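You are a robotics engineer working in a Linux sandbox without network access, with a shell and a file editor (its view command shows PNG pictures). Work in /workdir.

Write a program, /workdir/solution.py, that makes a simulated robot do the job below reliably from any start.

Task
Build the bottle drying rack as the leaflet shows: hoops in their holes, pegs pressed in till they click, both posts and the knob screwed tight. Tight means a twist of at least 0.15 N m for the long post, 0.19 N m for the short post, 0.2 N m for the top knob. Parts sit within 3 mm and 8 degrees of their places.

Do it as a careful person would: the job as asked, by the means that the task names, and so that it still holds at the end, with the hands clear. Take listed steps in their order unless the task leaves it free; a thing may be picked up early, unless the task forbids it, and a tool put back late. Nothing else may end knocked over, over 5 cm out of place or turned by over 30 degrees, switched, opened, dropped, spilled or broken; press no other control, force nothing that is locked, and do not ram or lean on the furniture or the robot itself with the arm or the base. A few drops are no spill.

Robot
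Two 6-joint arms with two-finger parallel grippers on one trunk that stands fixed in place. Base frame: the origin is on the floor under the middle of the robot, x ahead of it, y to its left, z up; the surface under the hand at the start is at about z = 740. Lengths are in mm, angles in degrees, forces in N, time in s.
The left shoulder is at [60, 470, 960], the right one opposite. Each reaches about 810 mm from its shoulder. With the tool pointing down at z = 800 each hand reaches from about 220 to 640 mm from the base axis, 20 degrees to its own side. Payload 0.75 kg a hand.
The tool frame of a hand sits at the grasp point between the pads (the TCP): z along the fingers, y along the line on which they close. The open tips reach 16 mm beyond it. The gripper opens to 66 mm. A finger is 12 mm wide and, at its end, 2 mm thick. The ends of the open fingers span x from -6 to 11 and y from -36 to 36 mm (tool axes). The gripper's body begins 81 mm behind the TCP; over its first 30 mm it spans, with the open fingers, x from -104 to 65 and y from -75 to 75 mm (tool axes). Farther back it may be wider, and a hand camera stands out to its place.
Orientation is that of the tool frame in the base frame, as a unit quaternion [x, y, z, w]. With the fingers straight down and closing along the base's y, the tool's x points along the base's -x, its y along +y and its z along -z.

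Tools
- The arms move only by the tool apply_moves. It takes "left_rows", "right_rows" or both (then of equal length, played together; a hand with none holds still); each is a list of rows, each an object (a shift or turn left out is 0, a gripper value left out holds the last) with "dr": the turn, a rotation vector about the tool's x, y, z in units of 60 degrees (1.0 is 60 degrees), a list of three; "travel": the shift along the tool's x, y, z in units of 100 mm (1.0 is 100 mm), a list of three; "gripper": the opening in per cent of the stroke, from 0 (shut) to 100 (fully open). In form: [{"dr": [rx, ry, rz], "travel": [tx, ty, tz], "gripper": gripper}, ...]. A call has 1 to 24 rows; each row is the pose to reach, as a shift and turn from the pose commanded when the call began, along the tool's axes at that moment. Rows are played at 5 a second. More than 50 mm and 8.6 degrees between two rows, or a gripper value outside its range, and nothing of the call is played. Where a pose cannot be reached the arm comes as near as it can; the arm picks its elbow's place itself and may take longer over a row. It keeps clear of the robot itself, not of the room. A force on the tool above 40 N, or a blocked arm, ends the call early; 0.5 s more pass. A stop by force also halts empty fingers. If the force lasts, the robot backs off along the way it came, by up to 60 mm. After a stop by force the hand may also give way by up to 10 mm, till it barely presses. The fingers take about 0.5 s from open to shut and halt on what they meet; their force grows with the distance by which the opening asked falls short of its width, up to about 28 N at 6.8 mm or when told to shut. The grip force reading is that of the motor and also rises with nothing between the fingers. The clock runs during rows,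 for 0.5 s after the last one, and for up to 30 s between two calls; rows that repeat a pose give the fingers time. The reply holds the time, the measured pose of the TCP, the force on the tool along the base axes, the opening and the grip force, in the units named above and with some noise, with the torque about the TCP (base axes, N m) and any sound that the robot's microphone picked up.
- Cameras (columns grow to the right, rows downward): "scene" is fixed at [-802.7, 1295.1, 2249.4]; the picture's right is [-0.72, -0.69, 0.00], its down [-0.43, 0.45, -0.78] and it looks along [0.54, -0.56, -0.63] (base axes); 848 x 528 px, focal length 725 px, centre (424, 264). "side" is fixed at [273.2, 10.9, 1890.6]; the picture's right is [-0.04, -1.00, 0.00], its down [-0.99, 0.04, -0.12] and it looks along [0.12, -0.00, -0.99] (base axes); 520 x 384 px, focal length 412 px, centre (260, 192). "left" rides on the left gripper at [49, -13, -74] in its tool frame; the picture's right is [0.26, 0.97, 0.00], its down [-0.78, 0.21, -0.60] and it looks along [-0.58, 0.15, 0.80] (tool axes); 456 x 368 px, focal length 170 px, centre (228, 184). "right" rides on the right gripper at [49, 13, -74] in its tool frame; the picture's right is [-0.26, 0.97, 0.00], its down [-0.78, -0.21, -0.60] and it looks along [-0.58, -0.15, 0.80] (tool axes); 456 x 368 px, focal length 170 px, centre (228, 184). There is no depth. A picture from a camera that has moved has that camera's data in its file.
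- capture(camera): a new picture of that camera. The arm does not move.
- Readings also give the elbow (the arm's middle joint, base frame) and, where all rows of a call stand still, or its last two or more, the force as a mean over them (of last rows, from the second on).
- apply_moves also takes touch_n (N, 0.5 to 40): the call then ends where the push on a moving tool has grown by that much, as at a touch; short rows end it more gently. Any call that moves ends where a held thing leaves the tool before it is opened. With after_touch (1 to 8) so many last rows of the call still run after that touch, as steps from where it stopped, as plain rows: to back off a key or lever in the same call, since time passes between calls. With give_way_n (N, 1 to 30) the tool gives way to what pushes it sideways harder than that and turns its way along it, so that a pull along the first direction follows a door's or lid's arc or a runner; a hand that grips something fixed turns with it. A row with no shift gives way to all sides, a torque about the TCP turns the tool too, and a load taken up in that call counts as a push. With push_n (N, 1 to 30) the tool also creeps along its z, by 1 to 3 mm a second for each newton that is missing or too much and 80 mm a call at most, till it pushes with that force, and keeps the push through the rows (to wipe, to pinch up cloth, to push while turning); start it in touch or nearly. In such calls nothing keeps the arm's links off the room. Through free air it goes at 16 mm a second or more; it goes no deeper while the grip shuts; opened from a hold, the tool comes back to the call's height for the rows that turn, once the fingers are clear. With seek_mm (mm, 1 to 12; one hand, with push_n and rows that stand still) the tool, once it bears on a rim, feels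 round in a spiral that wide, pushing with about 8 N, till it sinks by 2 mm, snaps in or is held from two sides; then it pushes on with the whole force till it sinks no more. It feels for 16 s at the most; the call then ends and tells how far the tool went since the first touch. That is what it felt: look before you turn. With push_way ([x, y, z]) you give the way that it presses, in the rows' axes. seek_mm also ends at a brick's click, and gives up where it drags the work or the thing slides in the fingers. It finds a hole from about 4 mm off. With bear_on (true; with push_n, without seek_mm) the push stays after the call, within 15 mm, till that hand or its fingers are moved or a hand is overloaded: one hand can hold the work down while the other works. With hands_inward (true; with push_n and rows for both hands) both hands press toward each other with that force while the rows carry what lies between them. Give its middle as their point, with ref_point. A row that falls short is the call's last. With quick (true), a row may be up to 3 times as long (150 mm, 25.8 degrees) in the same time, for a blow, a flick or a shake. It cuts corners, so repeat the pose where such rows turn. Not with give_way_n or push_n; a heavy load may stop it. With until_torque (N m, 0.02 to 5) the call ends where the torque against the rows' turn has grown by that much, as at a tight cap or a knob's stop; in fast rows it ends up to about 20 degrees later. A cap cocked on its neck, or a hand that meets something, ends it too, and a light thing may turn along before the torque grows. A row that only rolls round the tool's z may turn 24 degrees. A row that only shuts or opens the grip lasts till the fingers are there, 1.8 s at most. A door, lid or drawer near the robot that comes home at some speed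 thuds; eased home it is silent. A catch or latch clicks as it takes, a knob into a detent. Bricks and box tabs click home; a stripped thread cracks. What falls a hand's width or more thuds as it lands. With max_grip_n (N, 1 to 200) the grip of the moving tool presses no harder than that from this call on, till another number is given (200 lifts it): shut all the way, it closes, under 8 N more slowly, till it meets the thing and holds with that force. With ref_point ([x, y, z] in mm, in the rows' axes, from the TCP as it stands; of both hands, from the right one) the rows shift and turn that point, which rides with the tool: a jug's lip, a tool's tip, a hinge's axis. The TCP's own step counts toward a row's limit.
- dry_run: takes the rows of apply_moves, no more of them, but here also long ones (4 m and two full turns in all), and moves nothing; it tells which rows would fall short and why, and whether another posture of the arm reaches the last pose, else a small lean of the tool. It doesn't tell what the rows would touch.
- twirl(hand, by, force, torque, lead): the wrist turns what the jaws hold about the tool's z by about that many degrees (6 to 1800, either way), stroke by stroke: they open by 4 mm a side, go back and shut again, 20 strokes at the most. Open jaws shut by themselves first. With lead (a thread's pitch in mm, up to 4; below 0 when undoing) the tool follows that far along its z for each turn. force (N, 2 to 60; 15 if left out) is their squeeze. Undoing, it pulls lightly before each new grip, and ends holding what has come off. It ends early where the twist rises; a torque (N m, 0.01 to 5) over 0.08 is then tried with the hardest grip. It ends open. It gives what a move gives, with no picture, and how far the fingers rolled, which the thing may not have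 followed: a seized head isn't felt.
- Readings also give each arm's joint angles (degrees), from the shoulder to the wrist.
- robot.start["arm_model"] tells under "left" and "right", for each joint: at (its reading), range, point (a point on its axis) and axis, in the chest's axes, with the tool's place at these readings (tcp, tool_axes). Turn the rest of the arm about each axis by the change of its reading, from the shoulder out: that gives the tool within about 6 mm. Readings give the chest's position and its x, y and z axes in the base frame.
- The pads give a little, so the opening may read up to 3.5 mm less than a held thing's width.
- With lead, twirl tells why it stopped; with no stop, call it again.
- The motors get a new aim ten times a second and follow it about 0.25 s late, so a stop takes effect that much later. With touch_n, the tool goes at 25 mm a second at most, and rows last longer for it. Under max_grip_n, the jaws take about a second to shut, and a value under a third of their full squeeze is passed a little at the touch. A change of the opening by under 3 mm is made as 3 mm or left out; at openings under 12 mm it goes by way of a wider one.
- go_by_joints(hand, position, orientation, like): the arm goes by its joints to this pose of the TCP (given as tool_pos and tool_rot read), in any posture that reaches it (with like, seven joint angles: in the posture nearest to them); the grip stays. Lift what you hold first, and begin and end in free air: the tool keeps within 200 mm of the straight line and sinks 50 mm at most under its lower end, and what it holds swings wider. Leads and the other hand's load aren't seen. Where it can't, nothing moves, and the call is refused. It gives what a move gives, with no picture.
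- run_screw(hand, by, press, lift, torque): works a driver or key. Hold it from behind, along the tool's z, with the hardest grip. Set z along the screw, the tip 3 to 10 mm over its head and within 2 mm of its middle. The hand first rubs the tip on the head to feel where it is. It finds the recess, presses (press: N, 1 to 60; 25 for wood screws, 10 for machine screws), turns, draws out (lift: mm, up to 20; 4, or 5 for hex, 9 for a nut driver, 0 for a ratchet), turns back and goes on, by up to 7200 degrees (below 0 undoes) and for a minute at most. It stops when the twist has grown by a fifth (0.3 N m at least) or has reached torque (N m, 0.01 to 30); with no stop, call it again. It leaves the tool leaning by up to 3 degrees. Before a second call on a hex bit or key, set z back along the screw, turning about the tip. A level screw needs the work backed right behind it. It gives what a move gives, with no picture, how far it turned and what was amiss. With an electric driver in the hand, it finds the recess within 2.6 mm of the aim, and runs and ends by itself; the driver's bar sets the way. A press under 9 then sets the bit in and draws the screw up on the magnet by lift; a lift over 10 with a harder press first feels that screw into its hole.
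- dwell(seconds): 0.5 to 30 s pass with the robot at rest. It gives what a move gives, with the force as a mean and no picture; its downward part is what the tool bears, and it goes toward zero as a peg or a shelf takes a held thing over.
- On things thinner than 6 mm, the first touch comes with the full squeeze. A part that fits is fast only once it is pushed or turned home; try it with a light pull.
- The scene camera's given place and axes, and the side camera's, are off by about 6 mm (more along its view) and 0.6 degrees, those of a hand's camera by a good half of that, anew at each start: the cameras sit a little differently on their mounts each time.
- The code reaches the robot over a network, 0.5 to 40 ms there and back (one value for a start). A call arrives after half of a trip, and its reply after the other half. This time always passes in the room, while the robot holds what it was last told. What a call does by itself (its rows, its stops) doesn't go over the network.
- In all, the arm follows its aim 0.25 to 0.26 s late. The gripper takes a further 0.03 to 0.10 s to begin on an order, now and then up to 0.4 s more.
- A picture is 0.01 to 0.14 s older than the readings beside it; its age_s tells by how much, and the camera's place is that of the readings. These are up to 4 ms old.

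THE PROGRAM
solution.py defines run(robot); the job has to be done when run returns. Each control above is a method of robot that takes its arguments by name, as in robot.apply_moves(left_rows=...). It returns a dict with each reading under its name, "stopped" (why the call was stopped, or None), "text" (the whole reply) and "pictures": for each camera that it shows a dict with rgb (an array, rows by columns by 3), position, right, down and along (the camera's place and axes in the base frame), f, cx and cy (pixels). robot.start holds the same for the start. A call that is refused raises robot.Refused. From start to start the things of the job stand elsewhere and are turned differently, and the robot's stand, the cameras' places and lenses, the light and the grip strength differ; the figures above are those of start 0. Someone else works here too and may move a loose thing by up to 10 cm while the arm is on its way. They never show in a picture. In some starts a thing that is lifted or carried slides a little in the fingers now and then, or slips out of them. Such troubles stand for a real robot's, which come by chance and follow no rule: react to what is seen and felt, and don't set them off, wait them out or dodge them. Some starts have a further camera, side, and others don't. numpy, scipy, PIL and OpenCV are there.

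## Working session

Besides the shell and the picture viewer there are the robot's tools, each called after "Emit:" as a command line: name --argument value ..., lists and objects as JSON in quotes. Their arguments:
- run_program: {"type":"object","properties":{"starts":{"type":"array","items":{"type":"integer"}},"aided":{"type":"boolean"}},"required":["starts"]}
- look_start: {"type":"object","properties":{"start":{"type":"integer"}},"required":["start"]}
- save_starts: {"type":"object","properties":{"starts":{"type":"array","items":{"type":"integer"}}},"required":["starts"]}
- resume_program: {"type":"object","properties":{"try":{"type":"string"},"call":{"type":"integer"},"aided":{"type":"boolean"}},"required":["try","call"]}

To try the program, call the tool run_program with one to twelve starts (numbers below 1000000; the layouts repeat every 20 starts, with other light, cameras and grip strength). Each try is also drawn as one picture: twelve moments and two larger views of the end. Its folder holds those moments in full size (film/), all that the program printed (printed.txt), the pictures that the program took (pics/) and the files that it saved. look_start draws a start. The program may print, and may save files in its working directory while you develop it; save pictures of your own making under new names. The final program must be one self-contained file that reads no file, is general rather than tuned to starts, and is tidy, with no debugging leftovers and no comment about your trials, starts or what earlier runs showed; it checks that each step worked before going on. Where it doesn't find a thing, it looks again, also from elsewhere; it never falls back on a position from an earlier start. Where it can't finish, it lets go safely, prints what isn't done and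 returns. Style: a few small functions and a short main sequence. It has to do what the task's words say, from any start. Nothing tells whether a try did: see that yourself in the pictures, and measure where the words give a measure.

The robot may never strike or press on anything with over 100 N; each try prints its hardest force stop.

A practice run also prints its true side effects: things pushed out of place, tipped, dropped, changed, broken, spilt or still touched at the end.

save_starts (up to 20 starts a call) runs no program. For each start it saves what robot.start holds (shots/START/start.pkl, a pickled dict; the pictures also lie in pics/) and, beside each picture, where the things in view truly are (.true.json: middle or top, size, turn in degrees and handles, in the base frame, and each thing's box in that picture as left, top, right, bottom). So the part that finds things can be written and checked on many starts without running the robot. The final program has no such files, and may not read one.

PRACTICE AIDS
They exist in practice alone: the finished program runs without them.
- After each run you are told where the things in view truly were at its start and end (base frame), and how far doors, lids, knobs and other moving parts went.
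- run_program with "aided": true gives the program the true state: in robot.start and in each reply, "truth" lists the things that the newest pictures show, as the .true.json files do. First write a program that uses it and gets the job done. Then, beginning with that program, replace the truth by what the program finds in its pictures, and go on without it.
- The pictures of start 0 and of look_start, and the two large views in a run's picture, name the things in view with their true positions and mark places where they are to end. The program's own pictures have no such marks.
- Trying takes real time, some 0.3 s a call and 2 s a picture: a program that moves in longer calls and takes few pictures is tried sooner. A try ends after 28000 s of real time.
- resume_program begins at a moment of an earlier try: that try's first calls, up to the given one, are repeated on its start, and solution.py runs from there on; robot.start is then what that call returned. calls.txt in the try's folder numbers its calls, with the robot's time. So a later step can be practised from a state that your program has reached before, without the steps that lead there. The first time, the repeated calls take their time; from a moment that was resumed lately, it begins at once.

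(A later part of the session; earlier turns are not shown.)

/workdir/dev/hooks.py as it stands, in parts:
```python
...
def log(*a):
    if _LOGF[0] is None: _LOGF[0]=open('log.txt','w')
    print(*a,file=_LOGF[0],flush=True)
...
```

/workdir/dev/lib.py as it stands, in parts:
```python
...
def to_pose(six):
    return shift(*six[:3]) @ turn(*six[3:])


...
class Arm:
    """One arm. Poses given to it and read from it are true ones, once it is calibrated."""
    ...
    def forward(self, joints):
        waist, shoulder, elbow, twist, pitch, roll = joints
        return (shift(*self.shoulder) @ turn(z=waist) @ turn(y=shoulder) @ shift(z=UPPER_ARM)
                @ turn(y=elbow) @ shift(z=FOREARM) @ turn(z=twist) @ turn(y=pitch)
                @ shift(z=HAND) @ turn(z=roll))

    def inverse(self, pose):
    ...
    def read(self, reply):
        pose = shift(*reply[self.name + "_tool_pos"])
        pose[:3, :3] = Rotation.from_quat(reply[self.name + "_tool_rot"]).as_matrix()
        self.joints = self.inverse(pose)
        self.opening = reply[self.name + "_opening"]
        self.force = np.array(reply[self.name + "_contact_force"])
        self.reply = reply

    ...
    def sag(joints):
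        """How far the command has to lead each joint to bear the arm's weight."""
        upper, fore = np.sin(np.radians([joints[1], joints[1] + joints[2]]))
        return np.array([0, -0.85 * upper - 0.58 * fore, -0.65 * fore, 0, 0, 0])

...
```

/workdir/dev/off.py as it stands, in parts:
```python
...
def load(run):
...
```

```bash
cd /workdir && cat runs/008*/log.txt | cut -c 1-420
```

```text
[('hoop', np.float64(0.68)), ('hoop', np.float64(0.67)), ('hoop', np.float64(0.57)), ('orange peg', np.float64(0.86)), ('orange peg', np.float64(0.76)), ('orange peg', np.float64(0.75)), ('green peg', np.float64(0.9)), ('green peg', np.float64(0.88)), ('green peg', np.float64(0.87)), ('yellow crown', np.float64(0.82)), ('blue crown', np.float64(0.76)), ('top knob', np.float64(0.87)), ('long post', np.float64(0.79)), 
orange peg
 g1 {orange peg: (0.9375, 48)} [ 0.1 -1.3  1.1]
 g2 {orange peg: (0.9818181818181818, 110)} [-0.4  0.1  1.2] [390.8 313.2 747.8]
 at t 100.9 p [387.3 314.7 820.6] F [-0.7  0.5  1.3] T [0.03, 0.06, -0.02] open 36.0 0.1   [ 4.5 -0.3  3.5 -0.1  0.7  0.1]
 shut t 102.1 p [388.1 314.2 820.5] F [-0.4  0.1  0.5] T [0.06, 0.04, -0.02] open 11.1 33.3   [ 3.6 -0.4  3.8 -0.1  0.6  0.1]
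 lift t 104.2 p [387.5 313.7 850.1] F [ 0.4  0.  -2.1] T [-0.02, -0.04, 0.01] open 11.1 32.8   
 inhand {orange peg: (0.9318181818181818, 44)} [-0.6  0.7  0.7  0.2  0.8 -0.1] [2.9 0.3 4.4 0.1 1.4 0. ]
 over {rack base: (0.9625126976938572, 223), orange peg: (0.9473684210526314, 38)} [ 0.1 -0.6 -0.1] [ 1.5 -0.2 -1.6 -0.  -0.5 -0. ] err [ 0.7 -0.2 33.6  0.2  0.7  0. ]
 over {rack base: (0.9673107794834207, 220), orange peg: (0.972972972972973, 37)} [-0.1  0.1  0. ] [ 1.2 -0.4 -1.2 -0.3 -1.1  0.1] err [-0.5 -0.4 15.3 -0.3  1.3  0.1]
 down 9 t 110.5 p [335.9 121.3 841. ] F [ 3.2 -1.5 -0.3] T [0.13, -0.03, 0.07] open 11.1 32.3   [-1.1 -0.5  8.5 -0.1  0.2  0.5]
 down 6 t 111.7 p [336.4 120.8 839.9] F [-1.5 -0.1  6.1] T [0.07, 0.06, 0.03] open 11.1 32.9   [ 0.2 -0.8  7.5 -0.2 -0.2  0.2]
 down 3 t 113.0 p [337.9 120.2 837.8] F [-2.   1.   7.7] T [-0.03, -0.04, 0.04] open 10.9 33.0   [ 2.1  0.   5.4 -0.2 -0.6 -0. ]
 down 0 t 114.3 p [338.7 119.1 836. ] F [-1.   2.2 11.4] T [0.07, 0.05, -0.02] open 10.9 32.7   [ 3.8 -0.1  3.6 -0.2 -0.8  0.1]
 down -3 t 115.8 p [338.5 118.9 831.8] F [-1.4  2.  14.4] T [-0.02, 0.02, 0.0] open 10.9 33.4  ['heard: snap'] [ 3.5 -0.  -0.6  0.1 -0.6  0.1]
 down -6 t 117.2 p [339.5 118.2 831.1] F [-2.3  1.3 18. ] T [-0.01, 0.05, 0.09] open 10.9 32.8   [ 5.1  0.2 -1.3  0.1 -0.9  0. ]
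 down -10 t 118.9 p [339.9 118.3 827.4] F [-1.3  1.  21.1] T [-0.08, -0.07, 0.07] open 11.1 32.9   [ 5.6 -0.  -5.  -0.4 -1.2 -0.1]
 push t 121.5 p [340.5 117.7 813.1] F [-1.5  0.3 21.2] T [0.01, 0.03, 0.08] open 11.2 32.8   [  6.3  -0.2 -19.3  -0.5  -1.1  -0.1]
[([382.0, 36.0, 755.0], -93.0, 0)] [{'name': 'short orange peg', 'centre': [341.0, 118.0, 801.0], 'size': [18.0, 18.0, 87.0], 'yaw': -116.0, 'tilt': 0, 'foot_top_z': [758.0, 845.0]}]
green peg
 g1 {green peg: (0.9473684210526315, 57)} [-0.4 -1.4  0.5]
 g2 {green peg: (0.9465648854961832, 131)} [ 0.1  0.2 -0.1] [461.4 314.6 745.9]
 at t 131.8 p [463.2 314.3 879.3] F [ 0.1 -0.7  0.6] T [0.06, 0.05, -0.01] open 36.1 0.1   [-1.5  0.3 -1.1 -0.3 -0.   0.2]
 shut t 133.0 p [463.4 313.9 879.2] F [ 0.2 -0.8  4.2] T [-0.02, 0.09, 0.01] open 10.9 33.1   [-1.8  0.  -1.  -0.3 -0.3  0.4]
 lift t 134.9 p [462.1 314.4 909.3] F [ 0.2  0.2 -3.2] T [-0.03, -0.06, 0.06] open 10.9 32.8   
 inhand {green peg: (0.9565217391304348, 69)} [ 0.2 -0.5  0.5 -0.2  0.2  0. ] [-1.6 -0.4 -0.5 -0.5 -0.1  0.4]
 over {rack base: (0.9903560215191815, 190), green peg: (0.9016393442622951, 61)} [ 0.  -0.2 -0.1] [ 0.5 -0.2 -0.5 -0.1 -0.2  0. ] err [-0.   0.7 35.4 -0.5  0.1  0.1]
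 over {rack base: (0.9912571278934627, 179), green peg: (0.9354838709677419, 62)} [ 0.2 -0.  -0.1] [ 0.6 -0.2 -0.8 -0.1 -0.5  0.1] err [-1.7 -1.2 19.4 -0.2  0.8  0.3]
 down 9 t 141.4 p [438.5 175.9 899.9] F [ 0.9 -1.1  3.2] T [0.09, 0.16, -0.01] open 10.9 33.2   [ 0.6 -0.4  8.   0.  -0.2 -0. ]
 down 6 t 142.5 p [438.7 175.7 899.9] F [-1.4 -0.3  5.1] T [-0.04, 0.16, 0.04] open 10.9 32.8   [ 1.1 -0.3  8.   0.1 -0.3 -0.2]
 down 3 t 143.8 p [439.2 175.7 897.3] F [-1.2 -0.7  5.1] T [-0.08, 0.03, -0.03] open 10.9 32.9   [ 2.5 -0.3  5.4 -0.1 -0.7  0.1]
 down 0 t 145.2 p [439.3 175.5 896.1] F [-1.2 -0.8  9.1] T [-0.05, 0.15, 0.05] open 10.9 32.7   [ 2.7 -0.5  4.2 -0.1 -0.7  0.1]
 down -3 t 146.7 p [440.8 174.7 891.2] F [-1.6  0.4 11.8] T [-0.13, -0.07, 0.06] open 10.9 32.9  ['heard: snap'] [ 4.4 -0.3 -0.7 -0.1 -0.7  0. ]
 down -6 t 148.1 p [441.3 174.3 891.1] F [-0.2 -1.  16.3] T [0.03, 0.1, 0.06] open 10.9 33.4   [ 5.6 -0.4 -0.8 -0.1 -0.9 -0.1]
 down -10 t 149.8 p [443.  173.7 890.3] F [-0.7 -0.7 21.3] T [-0.01, 0.07, 0.01] open 10.9 33.0   [ 9.1 -0.2 -1.5 -0.1 -1.7  0.1]
 push t 152.3 p [440.  176.2 889.5] F [-0.3 -0.7 14.6] T [-0.14, -0.07, -0.03] open 10.9 33.3   [ 2.4  0.4 -2.4 -0.1 -0.5  0.1]
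[([382.0, 36.0, 755.0], -93.0, 0)] [{'name': 'long green peg', 'centre': [439.0, 178.0, 829.0], 'size': [18.0, 18.0, 142.0], 'yaw': -107.0, 'tilt': 0, 'foot_top_z': [758.0, 900.0]}, {'name': 'short orange peg', 'centre': [341.0, 118.0, 802.0], 'size': [18.0, 18.0, 87.0], 'yaw': -116.0, 'tilt': 0, 'foot_top_z': [758.0, 845.0]}]
hoop
 g1 {hoop: (0.704225352112676, 71)} [ 0.4 -1.7 -0.6]
 g2 {hoop: (0.7870967741935484, 155)} [ 1.6  0.3 -1.9] [295.8 380.5 742.7]
 at t 162.6 p [294.6 383.4 816.2] F [ 0.6 -0.9  1.6] T [0.02, 0.05, -0.03] open 34.9 0.1   [ 1.4  3.1  1.3 -0.5  0.4 -0.4]
 shut t 163.8 p [294.4 383.2 816. ] F [-0.3 -2.2  4.6] T [0.02, 0.08, 0.05] open 10.9 33.3   [ 1.6  2.9  1.5 -0.4  0.4 -0.9]
 lift t 165.8 p [295.1 383.7 848.1] F [-0.7  0.  -2.4] T [-0.01, -0.05, -0.01] open 10.9 32.6   
 inhand {hoop: (0.13924050632911392, 79)} [-0.7 -0.8  3.3  0.1  0.8 -0.7] [ 1.   2.2  4.8 -0.3  1.1 -1.6]
 over {rack base: (0.9097650132800235, 371), hoop: (0.4084507042253521, 71)} [ 0.3 -1.5 -0. ] [ 1.7 -2.1 -1.6  0.2 -2.1  0.2] err [-1.9 -2.7 35.7 -2.  -0.4 -0. ]
 over {rack base: (0.8346509864574085, 399), hoop: (0.5555555555555556, 63)} [ 0.1  1.4 -0. ] [ 0.8 -0.6 -1.   0.5  0.4  0.8] err [-4.6  1.3 13.1  0.1  0.9  0.9]
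 down 9 t 174.1 p [329.6 -20.7 835.5] F [ 1.7 -0.3  1.9] T [0.08, -0.08, -0.01] open 10.8 32.6   [-3.8  0.7  5.7  0.2  0.9 -0.2]
 down 6 t 175.2 p [328.9 -22.  833.5] F [ 1.1 -0.1  1.6] T [0.2, -0.02, -0.1] open 10.8 32.6   [-1.9 -0.3  3.7 -0.1  0.3  0.4]
 down 3 t 176.2 p [329.1 -22.2 831.2] F [1.4 1.8 0.8] T [0.17, -0.02, 0.02] open 10.8 32.9   [-1.7 -0.1  1.4 -0.1  0.4 -0. ]
 down 0 t 177.1 p [328.7 -22.9 830.4] F [0.2 3.2 1.3] T [0.18, 0.02, -0.06] open 10.8 33.0   [-0.5 -0.7  0.6 -0.3  0.   0.3]
 push t 179.6 p [331.4 -26.6 827.4] F [ 1.   1.4 11.5] T [0.23, 0.12, -0.12] open 10.8 33.2   [ 4.3  3.1 -2.3  0.5 -1.   0.1]
[([382.0, 36.0, 755.0], -93.0, 0)] [{'name': 'lid hoop', 'centre': [332.0, -24.0, 795.0], 'size': [12.0, 60.0, 75.0], 'yaw': -92.0, 'tilt': 4, 'foot_top_z': [757.0, 833.0]}, {'name': 'long green peg', 'centre': [439.0, 178.0, 829.0], 'size': [18.0, 18.0, 142.0], 'yaw': -107.0, 'tilt': 0, 'foot_top_z': [758.0, 900.0]}, {'name': 'short orange peg', 'centre': [341.0, 118.0, 802.0], 'size': [18.0, 18.0, 87.0], 'yaw': -11
```

```bash
cd /workdir; cat > dev/s1.py <<'EOF'
import sys,pickle,glob; sys.path.insert(0,'/workdir/dev')
from lib import *
np.set_printoptions(precision=2,suppress=True,linewidth=200)
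C=pickle.load(open(glob.glob(f'/workdir/runs/{sys.argv[1]}*/log.pkl')[0],'rb')); h=sys.argv[2]
class R: start=C[0][2]
a=Arm(R,h); cmd=a.forward(a.joints+a.sag(a.joints)); 
prev=a.joints.copy(); pc=a.inverse(cmd)
for i,(n,k,r) in enumerate(C):
    if n=='apply_moves' and h+'_rows' in k:
        row=k[h+'_rows'][-1]
        cmd=cmd@to_pose(np.r_[np.array(row.get('travel',[0,0,0]))*100,np.array(row.get('dr',[0,0,0]))*60])
        a.read(r); c=a.inverse(cmd)
        if int(sys.argv[3])<=i<int(sys.argv[4]): print(i,len(k[h+'_rows']),'dq',a.joints-prev,'c-q-sag',c-a.joints-a.sag(a.joints), r['stopped'] or '')
        prev=a.joints.copy(); pc=c
EOF
python3 dev/s1.py 008 left 28 100
```

```text
28 15 dq [-41.65  46.05 -55.03   0.17  -0.55   6.93] c-q-sag [-0.24  0.68 -0.7  -0.04  0.05  0.21] 
30 11 dq [ -5.79  13.38  -7.48  -0.25   3.46 -61.6 ] c-q-sag [-0.41  0.76 -0.7   0.23  0.22 -0.48] 
32 9 dq [ -1.98 -16.72  15.     0.52  -8.2  -41.25] c-q-sag [-0.41 -0.8   0.23  0.41  0.04 -0.74] 
34 16 dq [  2.58 -21.02  52.08   1.12 -50.92  85.29] c-q-sag [ 0.09 -0.73  0.25  0.45 -0.22 -0.07] 
36 14 dq [  1.53  36.93 -65.49  -1.23  58.52  68.58] c-q-sag [-0.32  0.49 -0.44  0.06  0.1   0.58] 
38 9 dq [ 1.82 -6.95 -1.45 -0.41  3.29 41.78] c-q-sag [ 0.26 -0.75 -0.53 -0.02  0.14  0.37] 
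40 24 dq [  11.29  -12.56   17.88    0.25   -0.51 -139.16] c-q-sag [ 0.23 -0.65  0.08  0.13  0.32 -0.54] 
41 3 dq [ 0.62 -0.05  0.03 -0.07  0.75 -6.17] c-q-sag [ 0.23 -1.01  0.59  0.   -0.21 -0.53] 
43 9 dq [12.47 -7.26 10.13  0.   -3.2  52.13] c-q-sag [ 0.39 -0.84  0.65 -0.04 -0.37  0.41] 
45 9 dq [ 18.8  -10.74  13.38  -0.07  -3.25  64.07] c-q-sag [ 0.11 -0.47  0.48 -0.09 -0.19  0.11] 
47 13 dq [  0.31 -21.35  21.41   0.24   0.12 -71.1 ] c-q-sag [ 0.36 -0.48  0.45 -0.34 -0.03  0.15] 
48 11 dq [-17.85  24.63   4.48  -1.01 -38.62  15.59] c-q-sag [-0.42  0.61  0.34  0.24 -0.57  0.11] 
50 6 dq [-0.65  6.1   0.95  1.02 -6.84 -1.94] c-q-sag [-0.21  0.38  0.31  0.08 -0.55 -0.62] 
52 7 dq [-0.3   5.08  0.83  0.89 -5.64 -5.21] c-q-sag [-0.25  0.28 -0.06 -0.02 -0.41 -0.47] 
54 2 dq [-0.03  0.1  -0.11  0.05 -0.11 -0.05] c-q-sag [-0.22  0.19  0.05 -0.07 -0.31 -0.42] 
55 8 dq [-0.03 -4.25 -1.35 -0.27  5.58 -0.12] c-q-sag [-0.18 -0.85 -0.46  0.21  0.04 -0.3 ] 
57 11 dq [-26.5   11.98 -22.35   1.3   11.46  -3.98] c-q-sag [-0.06  0.25 -0.42 -0.22  0.17  0.06] 
59 6 dq [ 0.03  1.14  2.06 -0.01 -3.77 -0.02] c-q-sag [ 0.47  0.45  0.29 -0.37 -0.14  0.23] 
61 5 dq [-0.24 -0.01  1.76  0.59 -2.75 -1.06] c-q-sag [-0.18 -0.85  0.35 -0.24 -0.36  0.17] 
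62 3 dq [ 0.09  0.01  0.32 -0.24 -0.81  0.53] c-q-sag [ 0.44  0.87  0.18 -0.02 -0.24  0.27] 
63 4 dq [ 0.1   0.29  0.07  0.05 -0.72  0.31] c-q-sag [ 0.34  1.2   0.11  0.21  0.01 -0.04] 
64 4 dq [-0.01  0.3  -0.03  0.05 -0.52 -0.16] c-q-sag [-0.32  1.58  0.14  0.4   0.13 -0.53] 
65 5 dq [-0.16  0.6  -0.06  0.45 -0.27 -0.49] c-q-sag [-0.23  1.7   0.59  0.16  0.01 -0.21] 
66 4 dq [ 0.01  0.11  0.05  0.09 -0.5   0.04] c-q-sag [ 0.45  2.06  0.93 -0.13  0.04  0.35] 
67 6 dq [ 0.31  0.33  0.37 -0.84 -0.99  0.92] c-q-sag [ 0.14  2.57  1.06  0.48  0.4  -0.39] 
68 10 dq [ 0.08  1.86  0.24 -0.17 -2.05  0.15] c-q-sag [ 0.06  0.73  0.8   0.65  2.45 -0.53] 
70 2 dq [-0.01  2.04  1.12  0.38  0.19 -0.12] c-q-sag [ 0.08 -1.32 -0.34  0.27  2.26 -0.41] 
71 7 dq [-0.21 -6.65  0.33  0.25  6.12 -0.03] c-q-sag [-0.22 -2.17 -1.87 -0.23  2.51  0.33] 
73 12 dq [ 30.36 -13.64  -3.48  -0.76  14.35  -2.8 ] c-q-sag [ 0.18 -1.02 -3.16 -0.04  3.41 -0.43] 
75 7 dq [ 0.04  4.79  0.68  0.11 -4.4   0.86] c-q-sag [-0.48 -0.62 -1.38  0.15  2.52 -0.14] 
77 8 dq [-0.05  4.12  1.05  0.39 -5.01  1.21] c-q-sag [-0.42 -0.97 -0.68 -0.25  2.15  0.4 ] 
79 2 dq [-0.06 -0.05  0.12  0.06 -0.3   0.13] c-q-sag [-0.37 -0.93 -0.8  -0.31  2.45  0.28] 
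80 7 dq [-0.02 -2.88 -2.22 -0.08  5.24  0.32] c-q-sag [-0.32 -1.71 -2.29 -0.26  2.75  0.07] 
82 9 dq [-16.35   6.97 -14.07  -0.13   6.73  -0.48] c-q-sag [-0.64 -0.08 -3.06  0.29  3.32 -0.66] 
84 7 dq [-0.54  1.11  1.33  0.62 -2.15 -0.91] c-q-sag [-0.5  -0.31 -1.43  0.25  2.14 -0.28] 
86 7 dq [-0.04  0.36  1.91  0.34 -3.17  0.07] c-q-sag [-0.46 -0.41 -1.5   0.19  2.48  0.1 ] 
87 3 dq [-0.01 -0.01  0.03  0.03 -0.12  0.19] c-q-sag [ 0.18 -0.2  -1.24  0.05  2.16 -0.01] 
88 4 dq [ 0.07  0.05  0.52 -0.05 -0.98 -0.28] c-q-sag [ 0.2   0.15 -1.41  0.01  2.64 -0.36] 
89 4 dq [-0.01  0.13  0.04  0.01 -0.17 -0.03] c-q-sag [ 0.22  0.61 -1.41 -0.01  2.8   0.2 ] 
90 5 dq [ 0.05  0.68 -0.07 -0.   -0.61  0.13] c-q-sag [ 0.17  0.61 -0.78 -0.01  2.77  0.21] 
91 4 dq [ 0.02 -0.02  0.1  -0.04 -0.34  0.17] c-q-sag [ 0.15  0.9  -0.28  0.03  2.67  0.04] 
92 6 dq [ 0.04 -0.03  0.31  0.1  -1.   -0.27] c-q-sag [ 0.12  1.52  0.24 -0.08  2.95 -0.33] 
93 10 dq [ 0.06  0.04 -0.05 -0.17  1.21  0.15] c-q-sag [ 0.06  1.48  0.3   0.09  1.74 -0.48] 
95 2 dq [-0.02  1.37  0.76  0.13  0.5  -0.2 ] c-q-sag [ 0.08  0.11 -0.47 -0.04  1.24 -0.28] 
96 7 dq [-0.26 -4.76 -1.96 -0.05  6.66  0.33] c-q-sag [-0.45 -0.96 -1.46 -0.06  1.13 -0.01] 
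98 13 dq [ 13.36 -37.2   52.81   3.91 -16.55 -24.86] c-q-sag [-0.23 -1.32 -0.74  0.17  2.02 -0.92] 
```

```bash
cd /workdir && ls -la src dev && wc -l src/*.py
```

```text
dev:
total 740
drwxr-xr-x 2 agent agent   4096 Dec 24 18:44 .
drwxr-xr-x 9 agent agent   4096 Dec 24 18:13 ..
-rw-r--r-- 1 agent agent 542890 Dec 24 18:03 armdata.pkl
-rw-r--r-- 1 agent agent    391 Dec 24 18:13 build.py
-rw-r--r-- 1 agent agent   1438 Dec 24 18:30 dims.py
-rw-r--r-- 1 agent agent    787 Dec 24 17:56 g0.py
-rw-r--r-- 1 agent agent   2562 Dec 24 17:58 g1.py
-rw-r--r-- 1 agent agent   1439 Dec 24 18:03 g2.py
-rw-r--r-- 1 agent agent   1645 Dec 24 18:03 g3.py
-rw-r--r-- 1 agent agent   2153 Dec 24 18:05 g4.py
-rw-r--r-- 1 agent agent   1769 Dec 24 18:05 g5.py
-rw-r--r-- 1 agent agent   1591 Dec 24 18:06 g6.py
-rw-r--r-- 1 agent agent   2052 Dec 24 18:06 g7.py
-rw-r--r-- 1 agent agent   2289 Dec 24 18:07 g8.py
-rw-r--r-- 1 agent agent   1707 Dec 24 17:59 head0.py
-rw-r--r-- 1 agent agent    658 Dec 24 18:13 hooks.py
-rw-r--r-- 1 agent agent   1476 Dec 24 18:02 k0.py
-rw-r--r-- 1 agent agent    958 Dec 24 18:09 k1.py
-rw-r--r-- 1 agent agent   1083 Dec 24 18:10 k2.py
-rw-r--r-- 1 agent agent  42842 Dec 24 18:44 lib.py
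-rw-r--r-- 1 agent agent    644 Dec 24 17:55 mont.py
-rw-r--r-- 1 agent agent    820 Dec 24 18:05 mounts.pkl
-rw-r--r-- 1 agent agent    468 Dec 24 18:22 o1.py
-rw-r--r-- 1 agent agent    557 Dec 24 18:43 o10.py
-rw-r--r-- 1 agent agent    837 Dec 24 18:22 o2.py
-rw-r--r-- 1 agent agent    700 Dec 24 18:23 o3.py
-rw-r--r-- 1 agent agent    817 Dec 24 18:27 o4.py
-rw-r--r-- 1 agent agent   2360 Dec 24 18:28 o5.py
-rw-r--r-- 1 agent agent   1793 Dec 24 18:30 o6.py
-rw-r--r-- 1 agent agent    673 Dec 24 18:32 o7.py
-rw-r--r-- 1 agent agent    700 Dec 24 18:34 o8.py
-rw-r--r-- 1 agent agent   1436 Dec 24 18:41 o9.py
-rw-r--r-- 1 agent agent   2757 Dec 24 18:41 off.py
-rw-r--r-- 1 agent agent    783 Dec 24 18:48 s1.py
-rw-r--r-- 1 agent agent    496 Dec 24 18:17 s2.py
-rw-r--r-- 1 agent agent    882 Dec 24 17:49 summ.py
-rw-r--r-- 1 agent agent   3278 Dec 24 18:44 t.py
-rw-r--r-- 1 agent agent    948 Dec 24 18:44 t_e1.py
-rw-r--r-- 1 agent agent   2330 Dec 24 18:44 t_m1.py
-rw-r--r-- 1 agent agent   1180 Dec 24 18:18 t_servo.py
-rw-r--r-- 1 agent agent    946 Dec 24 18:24 t_survey.py
-rw-r--r-- 1 agent agent   7619 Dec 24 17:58 v0.py

src:
total 64
drwxr-xr-x 2 agent agent  4096 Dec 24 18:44 .
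drwxr-xr-x 9 agent agent  4096 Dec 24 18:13 ..
-rw-r--r-- 1 agent agent  2330 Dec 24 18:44 10_geometry.py
-rw-r--r-- 1 agent agent  5574 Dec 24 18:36 20_shapes.py
-rw-r--r-- 1 agent agent 10120 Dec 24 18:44 30_vision.py
-rw-r--r-- 1 agent agent  3517 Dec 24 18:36 35_search.py
-rw-r--r-- 1 agent agent  5826 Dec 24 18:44 40_arm.py
-rw-r--r-- 1 agent agent  4378 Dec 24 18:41 45_calibration.py
-rw-r--r-- 1 agent agent  7802 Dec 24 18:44 50_world.py
-rw-r--r-- 1 agent agent  3295 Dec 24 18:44 60_handling.py
   85 src/10_geometry.py
  146 src/20_shapes.py
  203 src/30_vision.py
   66 src/35_search.py
  129 src/40_arm.py
   88 src/45_calibration.py
  153 src/50_world.py
   78 src/60_handling.py
  948 total
```

```bash
cd /workdir && cat src/10_geometry.py src/20_shapes.py src/30_vision.py
```

```text
"""Builds the bottle drying rack: hoops, pegs, then the tower of posts, crowns and knob.

Each arm first calibrates itself on the rack base. Things are found by their colours and
measured by fitting the outlines of simple models to the hand cameras' pictures.
Lengths are in mm, angles in degrees, poses are 4 x 4 matrices.
"""
import copy
import functools
import itertools

import cv2
import numpy as np
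from numpy.linalg import inv, norm
from scipy.optimize import least_squares
from scipy.spatial import ConvexHull, cKDTree
from scipy.spatial.transform import Rotation

TABLE = 740.0
UP = np.array([0.0, 0.0, 1.0])


class Trouble(Exception):
    """A step did not work out."""


# ------------------------------------------------------------------ geometry

def shift(x=0.0, y=0.0, z=0.0):
    pose = np.eye(4)
    pose[:3, 3] = x, y, z
    return pose


def turn(x=0.0, y=0.0, z=0.0):
    pose = np.eye(4)
    pose[:3, :3] = cv2.Rodrigues(np.radians([x, y, z]))[0]
    return pose


def to_pose(six):
    return shift(*six[:3]) @ turn(*six[3:])


def to_six(pose):
    return np.r_[pose[:3, 3], Rotation.from_matrix(pose[:3, :3]).as_rotvec(degrees=True)]


def carry(pose, points):
    return np.asarray(points, float) @ pose[:3, :3].T + pose[:3, 3]


def bearing(vector):
    return np.degrees(np.arctan2(vector[1], vector[0]))


def lean(pose):
    """The angle between a pose's z axis and the vertical."""
    return np.degrees(np.arccos(np.clip(pose[2, 2], -1, 1)))


def wrap(angle, period=360):
    return (angle + period / 2) % period - period / 2


def between(start, goal, share):
    """The pose a share of the way along the straight line from start to goal."""
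    return start @ to_pose(share * to_six(inv(start) @ goal))


def line(start, goal, pace):
    """Poses along the straight line to the goal, at most pace and 6.5 degrees apart."""
    change = to_six(inv(start) @ goal)
    count = int(max(norm(change[:3]) / pace, norm(change[3:]) / 6.5)) + 1
    return [between(start, goal, (i + 1) / count) for i in range(count)]


def downward(heading, tilt=0.0, roll=0.0):
    """Fingers down, tipped by tilt toward the heading, then rolled about themselves."""
    return turn(z=heading) @ turn(y=180 - tilt) @ turn(z=roll)


def ramp(value, zero, one):
    return np.clip((value - zero) / (one - zero), 0, 1)


# ------------------------------------------------------------------ shapes
# A shape is a list of convex pieces, each (corner points, colour).

FLAT = ("white", "slate", "paper")
PLAIN = ("grey", "steel")
FLOOR, RIM, SOCKET_TOP = 18.0, 22.4, 30.0
BASE_HALF = (180.0, 90.0)
HOOP_SLOTS = [(x, -47.0) for x in (60.0, 100.0, 140.0)]
PEG_SLOTS = {colour: [(x, y) for x in (-15.0, -80.0, -145.0)]
             for colour, y in (("orange", -45.0), ("green", 50.0))}
STUD = (105.0, 40.0)
PIN = 12.0
HOOP_BAR = 69.0
PEG_LENGTH = {"orange": 87.0, "green": 142.0}
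POST_BODY = {"long post": 95.0, "short post": 55.0}
STUD_LENGTH = 24.0
HUB = 14.0
CROWN_ARM = {"yellow": (38.4, 52.6), "blue": (25.1, 38.5)}
MAT_HALF, INSERT_HALF = (126.5, 118.5), (108.5, 126.5)


def rod(start, end, radius, end_radius=None, sides=24):
    start, end = np.array(start, float), np.array(end, float)
    axis = (end - start) / norm(end - start)
    first = np.cross(axis, [1, 0, 0] if abs(axis[0]) < 0.9 else [0, 1, 0])
    first /= norm(first)
    angles = np.linspace(0, 2 * np.pi, sides, endpoint=False)
    ring = np.outer(np.cos(angles), first) + np.outer(np.sin(angles), np.cross(axis, first))
    return np.r_[start + radius * ring, end + (end_radius or radius) * ring]


def lathe(profile, at=(0.0, 0.0)):
    """The corner points of an upright round piece with these (height, radius) pairs."""
    return np.concatenate([rod((*at, z), (*at, z + 1), radius)[:24] for z, radius in profile])


def block(x, y, z):
    return np.array(list(itertools.product(x, y, z)), float)


def tube(points, radius, colour):
    return [(rod(a, b, radius, sides=12), colour) for a, b in zip(points, points[1:])]


def base_shape():
    tray = np.r_[block((-180, 180), (-90, 90), (6, FLOOR)), block((-179, 179), (-89, 89), [RIM])]
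    sockets = [((x, y + side), "teal") for x, y in HOOP_SLOTS for side in (-25, 25)]
    sockets += [(at, colour) for colour, slots in PEG_SLOTS.items() for at in slots]
    return [(tray, "white")] + [(lathe([(FLOOR, 8.8), (SOCKET_TOP, 8.8)], at), colour)
                                for at, colour in sockets]


def tray_shape(half_x, half_y):
    corners = itertools.product((12 - half_x, half_x - 12), (12 - half_y, half_y - 12))
    return [(np.concatenate([lathe([(2, 12), (9, 12)], at) for at in corners]), "slate")]


def hoop_shape():
    pieces = [(block((-5.6, 5.6), (-12, 12), (HOOP_BAR - 6, HOOP_BAR + 4.5)), "teal")]
    for side in (-1, 1):
        bend = [(0, side * (15 + 10 * np.cos(a)), HOOP_BAR - 10 + 10 * np.sin(a))
                for a in np.radians([0, 30, 60, 90])]
        pieces += tube([(0, side * 25, 0), (0, side * 25, PIN + 1), *bend,
                        (0, side * 10, HOOP_BAR)], 3.55, "teal")
    return pieces


def peg_shape(colour):
    dome = [(PEG_LENGTH[colour] - 6 + 6 * np.sin(a), 6.1 * np.cos(a)) for a in (0, .5, 1, 1.4)]
    return [(lathe([(PIN, 8.9), (PIN + 4, 8.9), (PIN + 8, 6.1)]), colour),
            (lathe([(PIN + 4, 6.1)] + dome), colour)]


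def post_shape(name):
    top = POST_BODY[name]
    return [(lathe([(0, 13), (top, 13)]), "grey"),
            (lathe([(top, 4.2), (top + STUD_LENGTH, 4.2)]), "steel")]


def crown_shape(colour):
    knee, tip = CROWN_ARM[colour]
    pieces = [(lathe([(0, 15.8), (HUB, 15.8)]), colour)]
    for angle in (45, 135, 225, 315):
        arm = carry(turn(z=angle), [(12, 0, 6), (knee, 0, 7), (tip, 0, 30)])
        pieces += tube(arm, 3.2, colour)
    return pieces


def knob_shape():
    return [(lathe([(0, 15.7), (26, 15.7), (32, 10.5)]), "teal")]


def leaflet_shape():
    return [(np.r_[block((0, 3), (-210, 210), [3]), block((150, 153), (-210, 210), [310])], "paper")]


def skin(pieces, spacing):
    """Points all over the surfaces of convex pieces."""
    found = []
    for points in pieces:
        count = int(norm(np.ptp(points, axis=0)) / spacing) + 1
        first, second = np.triu_indices(count + 1)
        weights = np.c_[first, second - first, count - second] / count
        found.append((weights @ points[ConvexHull(points, qhull_options="QJ").simplices]).reshape(-1, 3))
    found = np.concatenate(found)
    return found[np.unique(np.round(found / spacing) @ (1e6, 1e3, 1), return_index=True)[1]]


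def finger_pieces(opening):
    """The wedges of the two fingers, then their roots, in the tool frame."""
    wedge = np.r_[block((8.1, -1.8), (0.1, 1.9), [15.9]), block([18.6], (6.6, 24.5), [-36]),
                  block([-20.1], (5.1, 16), [-36])]
    knuckle = np.r_[wedge[4:], block((27, -29), (7, 30), (-44, -60))]
    root = block((20, -29), (8, 30), (-58, -76))
    return [(piece + [0, opening / 2, 0]) * [1, side, 1]
            for piece in (wedge, knuckle, root) for side in (-1, 1)]


FINGER_SKIN = np.r_[skin(finger_pieces(0)[1:2], 3), skin(finger_pieces(0)[3::2], 8)]
BODY_SKIN = skin([block((-104, 65), (-75, 75), (-81, -111)), block((25, 78), (-38, 38), (-58, -81)),
                  block((-45, 45), (-45, 45), (-111, -240))], 10)


def hand_skin(opening):
    finger = FINGER_SKIN + (0, opening / 2, 0)
    return np.r_[finger, finger * (1, -1, 1), BODY_SKIN]


class Thing:
    """Something on the table. Its pose is None until it is found."""

    def __init__(self, name, shape, pose=None):
        self.name, self.shape, self.pose = name, shape, pose

    def skin(self):
        return np.concatenate([skin([points], 6 if colour in FLAT else 3) for points, colour in self.shape])

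    @property
    def place(self):
        return self.pose[:3, 3]

    def __repr__(self):
        return self.name


# ------------------------------------------------------------------ vision

HUES = {"teal": (150, 198, .2, .45), "green": (70, 140, .2, .5), "orange": (8, 38, .3, .6),
        "yellow": (38, 62, .35, .65), "blue": (205, 240, .42, .62), "wood": (14, 52, .15, .3)}
CAMERA_PLAY = (.5, .5, .5, .15, .15, .15)
ON_TABLE = (15, 15, .3, .1, .1, 8)
RESTING = (8, 8, 1.5, .3, .3, 8)


class Picture:
    """A hand camera's picture, with the camera's pose and a mask of the hand's own fingers."""

    def __init__(self, data, arm):
        self.data, self.arm, self.joints, self.opening = data, arm, arm.joints, arm.opening
        self.rgb = np.asarray(data["rgb"], np.float32)
        self.hsv = cv2.cvtColor(self.rgb / 255, cv2.COLOR_RGB2HSV)
        self.f, self.centre = data["f"], np.array([data["cx"], data["cy"]]) - 0.5
        self.place()

    def place(self):
        """Takes the camera's pose and the fingers' mask from the arm's calibration."""
        self.pose, self.tints = self.arm.camera(self.joints), {}
        blind = np.zeros(self.rgb.shape[:2], np.uint8)
        for piece in finger_pieces(self.opening):
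            seen = carry(inv(self.arm.mount), piece)
            cv2.fillConvexPoly(blind, cv2.convexHull(self.pixels(seen[seen[:, 2] > 5]).astype(np.int32)), 1)
        blind[-40:] = 1
        self.blind = cv2.dilate(blind, np.ones((3, 3))) > 0

    def pixels(self, points):
        """The pixels of points given in the camera's axes."""
        return points[..., :2] / np.maximum(points[..., 2:], 1) * self.f + self.centre

    def project(self, points):
        return self.pixels(carry(inv(self.pose), points))

    def tint(self, colour):
        """How well each pixel goes with a colour, from 0 to 1."""
        if colour not in self.tints:
            self.tints[colour] = self.match(colour).astype(np.float32)
        return self.tints[colour]

    def match(self, colour):
        hue, strength, light = np.moveaxis(self.hsv, 2, 0)
        if colour in HUES:
            low, high, pale, rich = HUES[colour]
            return (ramp(hue, low - 6, low + 6) * ramp(hue, high + 6, high - 6)
                    * ramp(strength, pale, rich) * ramp(light, .06, .14))
        if colour == "white":
            return ramp(strength, .4, .2) * ramp(light, .25, .4)
        if colour == "paper":
            return ramp(strength, .36, .22)
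        if colour == "black":
            return ramp(light, .45, .2)
        if colour == "slate":
            return ramp(self.blueness(), -.25, -.1) * ramp(strength, .6, .4)
        blueness = self.blueness() - self.arm.cast
        return ramp(blueness, -.36, -.22) * ramp(blueness, -.02, -.07) * ramp(strength, .45, .3)

    def blueness(self):
        smooth = cv2.GaussianBlur(self.rgb, (0, 0), 0.7) + 2
        return np.log(smooth[..., 2] / smooth[..., 0])


def sample(image, places):
    places = places.astype(np.float32)
    return cv2.remap(image, places[..., 0], places[..., 1], cv2.INTER_LINEAR,
                     borderMode=cv2.BORDER_REPLICATE)


def paint(picture, scene):
    """Draws the scene's pieces from far to near. Returns the drawing and the pieces' hulls."""
    view = inv(picture.pose)
    pieces = [(carry(view @ thing.pose, points), colour, thing)
              for thing in scene for points, colour in thing.shape]
    pieces.sort(key=lambda piece: (piece[1] not in FLAT, -norm(piece[0].mean(0))))
    drawing, hulls = np.full(picture.blind.shape, -1, np.int32), []
    for points, colour, thing in pieces:
        points = points[points[:, 2] > 8]
        if len(points) > 2:
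            pixels = picture.pixels(points)
            order = cv2.convexHull(pixels.astype(np.float32), returnPoints=False)[:, 0]
            cv2.fillConvexPoly(drawing, np.round(pixels[order] * 16).astype(np.int32),
                               len(hulls), shift=4)
            hulls.append((points[order], pixels[order], colour, thing))
    drawing[picture.blind] = len(hulls)
    return drawing, hulls


def trace(points, pixels, size):
    """Evenly spaced points on a hull's outline that lie in the picture, with their normals."""
    sides = np.roll(pixels, -1, 0) - pixels
    lengths = norm(sides, axis=1) + 1e-9
    ends = np.cumsum(lengths)
    along = np.arange(1, ends[-1], 2.5 if ends[-1] < 500 else 5)
    side = np.searchsorted(ends, along)
    share = (1 - (ends[side] - along) / lengths[side])[:, None]
    places = pixels[side] + share * sides[side]
    start, end = points[side], np.roll(points, -1, 0)[side]
    share = share * start[:, 2:] / (share * start[:, 2:] + (1 - share) * end[:, 2:])
    normals = sides[side, ::-1] * [1, -1] / lengths[side, None]
    inside = ((places > 4) & (places < np.array(size[::-1]) - 5)).all(1)
    return (start + share * (end - start))[inside], places[inside], normals[inside]


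def outline(picture, scene, wanted):
    """Where the wanted things' edges should show: {(thing, colour): (points, pixels, normals)}."""
    drawing, hulls = paint(picture, scene)
    colours = np.array([hull[2] for hull in hulls] + ["hand", "room"])
    found = {}
    for index, (points, pixels, colour, thing) in enumerate(hulls):
        if thing in wanted:
            points, places, normals = trace(points, pixels, drawing.shape)
            inner, outer, beyond = (drawing[tuple(np.round(places + d * normals).astype(int).T[::-1])]
                                    for d in (-1, 1.5, 3))
            shows = ((inner == index) & (outer < index) & (beyond < len(hulls))
                     & (colours[outer] != colour) & (colours[beyond] != colour))
            if shows.any():
                found.setdefault((thing, colour), []).append(
                    np.c_[carry(picture.pose, points), places, normals][shows])
    return {key: np.split(np.concatenate(rows), [3, 5], axis=1) for key, rows in found.items()}


def find_edges(picture, colour, places, normals, reach):
    """How far along each normal the colour ends, and whether it clearly does."""
    steps = np.arange(-reach - 2, reach + 2.1, 0.5)
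    lines = places[:, None] + steps[None, :, None] * normals[:, None]
    profile = sample(picture.rgb, lines)
    contrast = norm(profile[:, 2:-6] - profile[:, 6:-2], axis=2)
    tint = sample(picture.tint(colour), lines)
    drop = tint[:, 1:-7] - tint[:, 7:-1]
    if colour in PLAIN:
        score = .4 * drop + .6 * ramp(contrast, 0, 35) + contrast / 600
    else:
        score = drop * (.5 + .5 * ramp(contrast, 0, 40)) + contrast / 1000
    rows = np.arange(len(places))
    best = np.argmax(score * (1 - 0.3 * (steps[4:-4] / reach) ** 2), axis=1)
    near = profile[rows[:, None], best[:, None] + np.arange(9)]
    slopes = np.einsum("nkc,nc->nk", near[:, :-1] - near[:, 1:], near[:, 1] - near[:, 7])
    slopes = np.maximum(slopes, 0) ** 2
    fine = slopes @ (np.arange(8) / 2 - 1.75) / (slopes.sum(1) + 1e-9)
    return steps[4:-4][best] + fine, score[rows, best] > 0.3


def edge_slopes(picture, points, normals, frame):
    """How the points move along their normals, in pixels, per mm and degree of the frame."""
    seen = carry(inv(picture.pose), points)
    depth = seen[:, 2:]
    slope = np.c_[normals, -(normals * seen[:, :2]).sum(1, keepdims=True) / depth] * picture.f / depth
    slope = slope @ picture.pose[:3, :3].T @ frame[:3, :3]
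    return np.c_[slope, np.radians(np.cross(carry(inv(frame), points), slope))]


def fit(pictures, scene, loose, fixed=(), reaches=(8, 5, 3, 2, 2), play=CAMERA_PLAY):
    """Moves the loose things and the cameras till the outlines lie on the pictures' edges.

    loose maps a thing to (frame, doubt): how far it may shift and turn in that frame.
    Returns for each loose or fixed thing the share of its outline that matches, and its length.
    """
    movers = {**loose, **{picture: (picture.pose, play) for picture in pictures}}
    column = {mover: slice(6 * i, 6 * i + 6) for i, mover in enumerate(movers)}
    starts = {mover: inv(frame) @ mover.pose for mover, (frame, _) in movers.items()}
    prior = np.concatenate([doubt for _, doubt in movers.values()]) ** -2.0
    moves = np.zeros(len(prior))
    for reach in reaches:
        rows, misses, tally = [np.zeros((0, len(moves)))], [[]], {t: {} for t in (*loose, *fixed)}
        for picture in pictures:
            for (thing, colour), (points, places, normals) in outline(picture, scene, tally).items():
                miss, clear = find_edges(picture, colour, places, normals, reach)
                tally[thing].setdefault(colour, []).extend(clear & (abs(miss) < 1))
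                slopes = np.zeros((len(miss), len(moves)))
                for mover, sign in ((picture, -1), (thing, 1)):
                    if mover in movers:
                        slopes[:, column[mover]] = sign * edge_slopes(picture, points, normals, movers[mover][0])
                rows.append(slopes[clear])
                misses.append(miss[clear])
        moves += robust_step(np.concatenate(rows), np.concatenate(misses), prior, moves, reach)
        for mover, (frame, _) in movers.items():
            mover.pose = frame @ to_pose(moves[column[mover]]) @ starts[mover]
    return {thing: match_share(list(hits.values())) for thing, hits in tally.items()}


def match_share(groups):
    """The share of an outline that matches, small parts of it counting for more, and its length."""
    lengths = np.array([len(group) for group in groups])
    shares = np.array([np.mean(group) for group in groups])
    return float(shares @ lengths ** 0.5 / max(sum(lengths ** 0.5), 1)), int(lengths.sum())


def robust_step(slopes, misses, prior, moves, reach):
    step = np.zeros(len(moves))
    for scale in np.array([.6, .4, .25, .2]) * reach:
        weights = 1 / (1 + ((misses - slopes @ step) / scale) ** 2) ** 2 / max(.7, reach / 4) ** 2
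        step = np.linalg.solve(slopes.T @ (slopes * weights[:, None]) + np.diag(prior),
                               slopes.T @ (weights * misses) - prior * moves)
    return step


def about(thing, doubt):
    """A thing's doubt, taken about its origin along the room's axes."""
    return {thing: (shift(*thing.pose[:3, 3]), doubt)}
```

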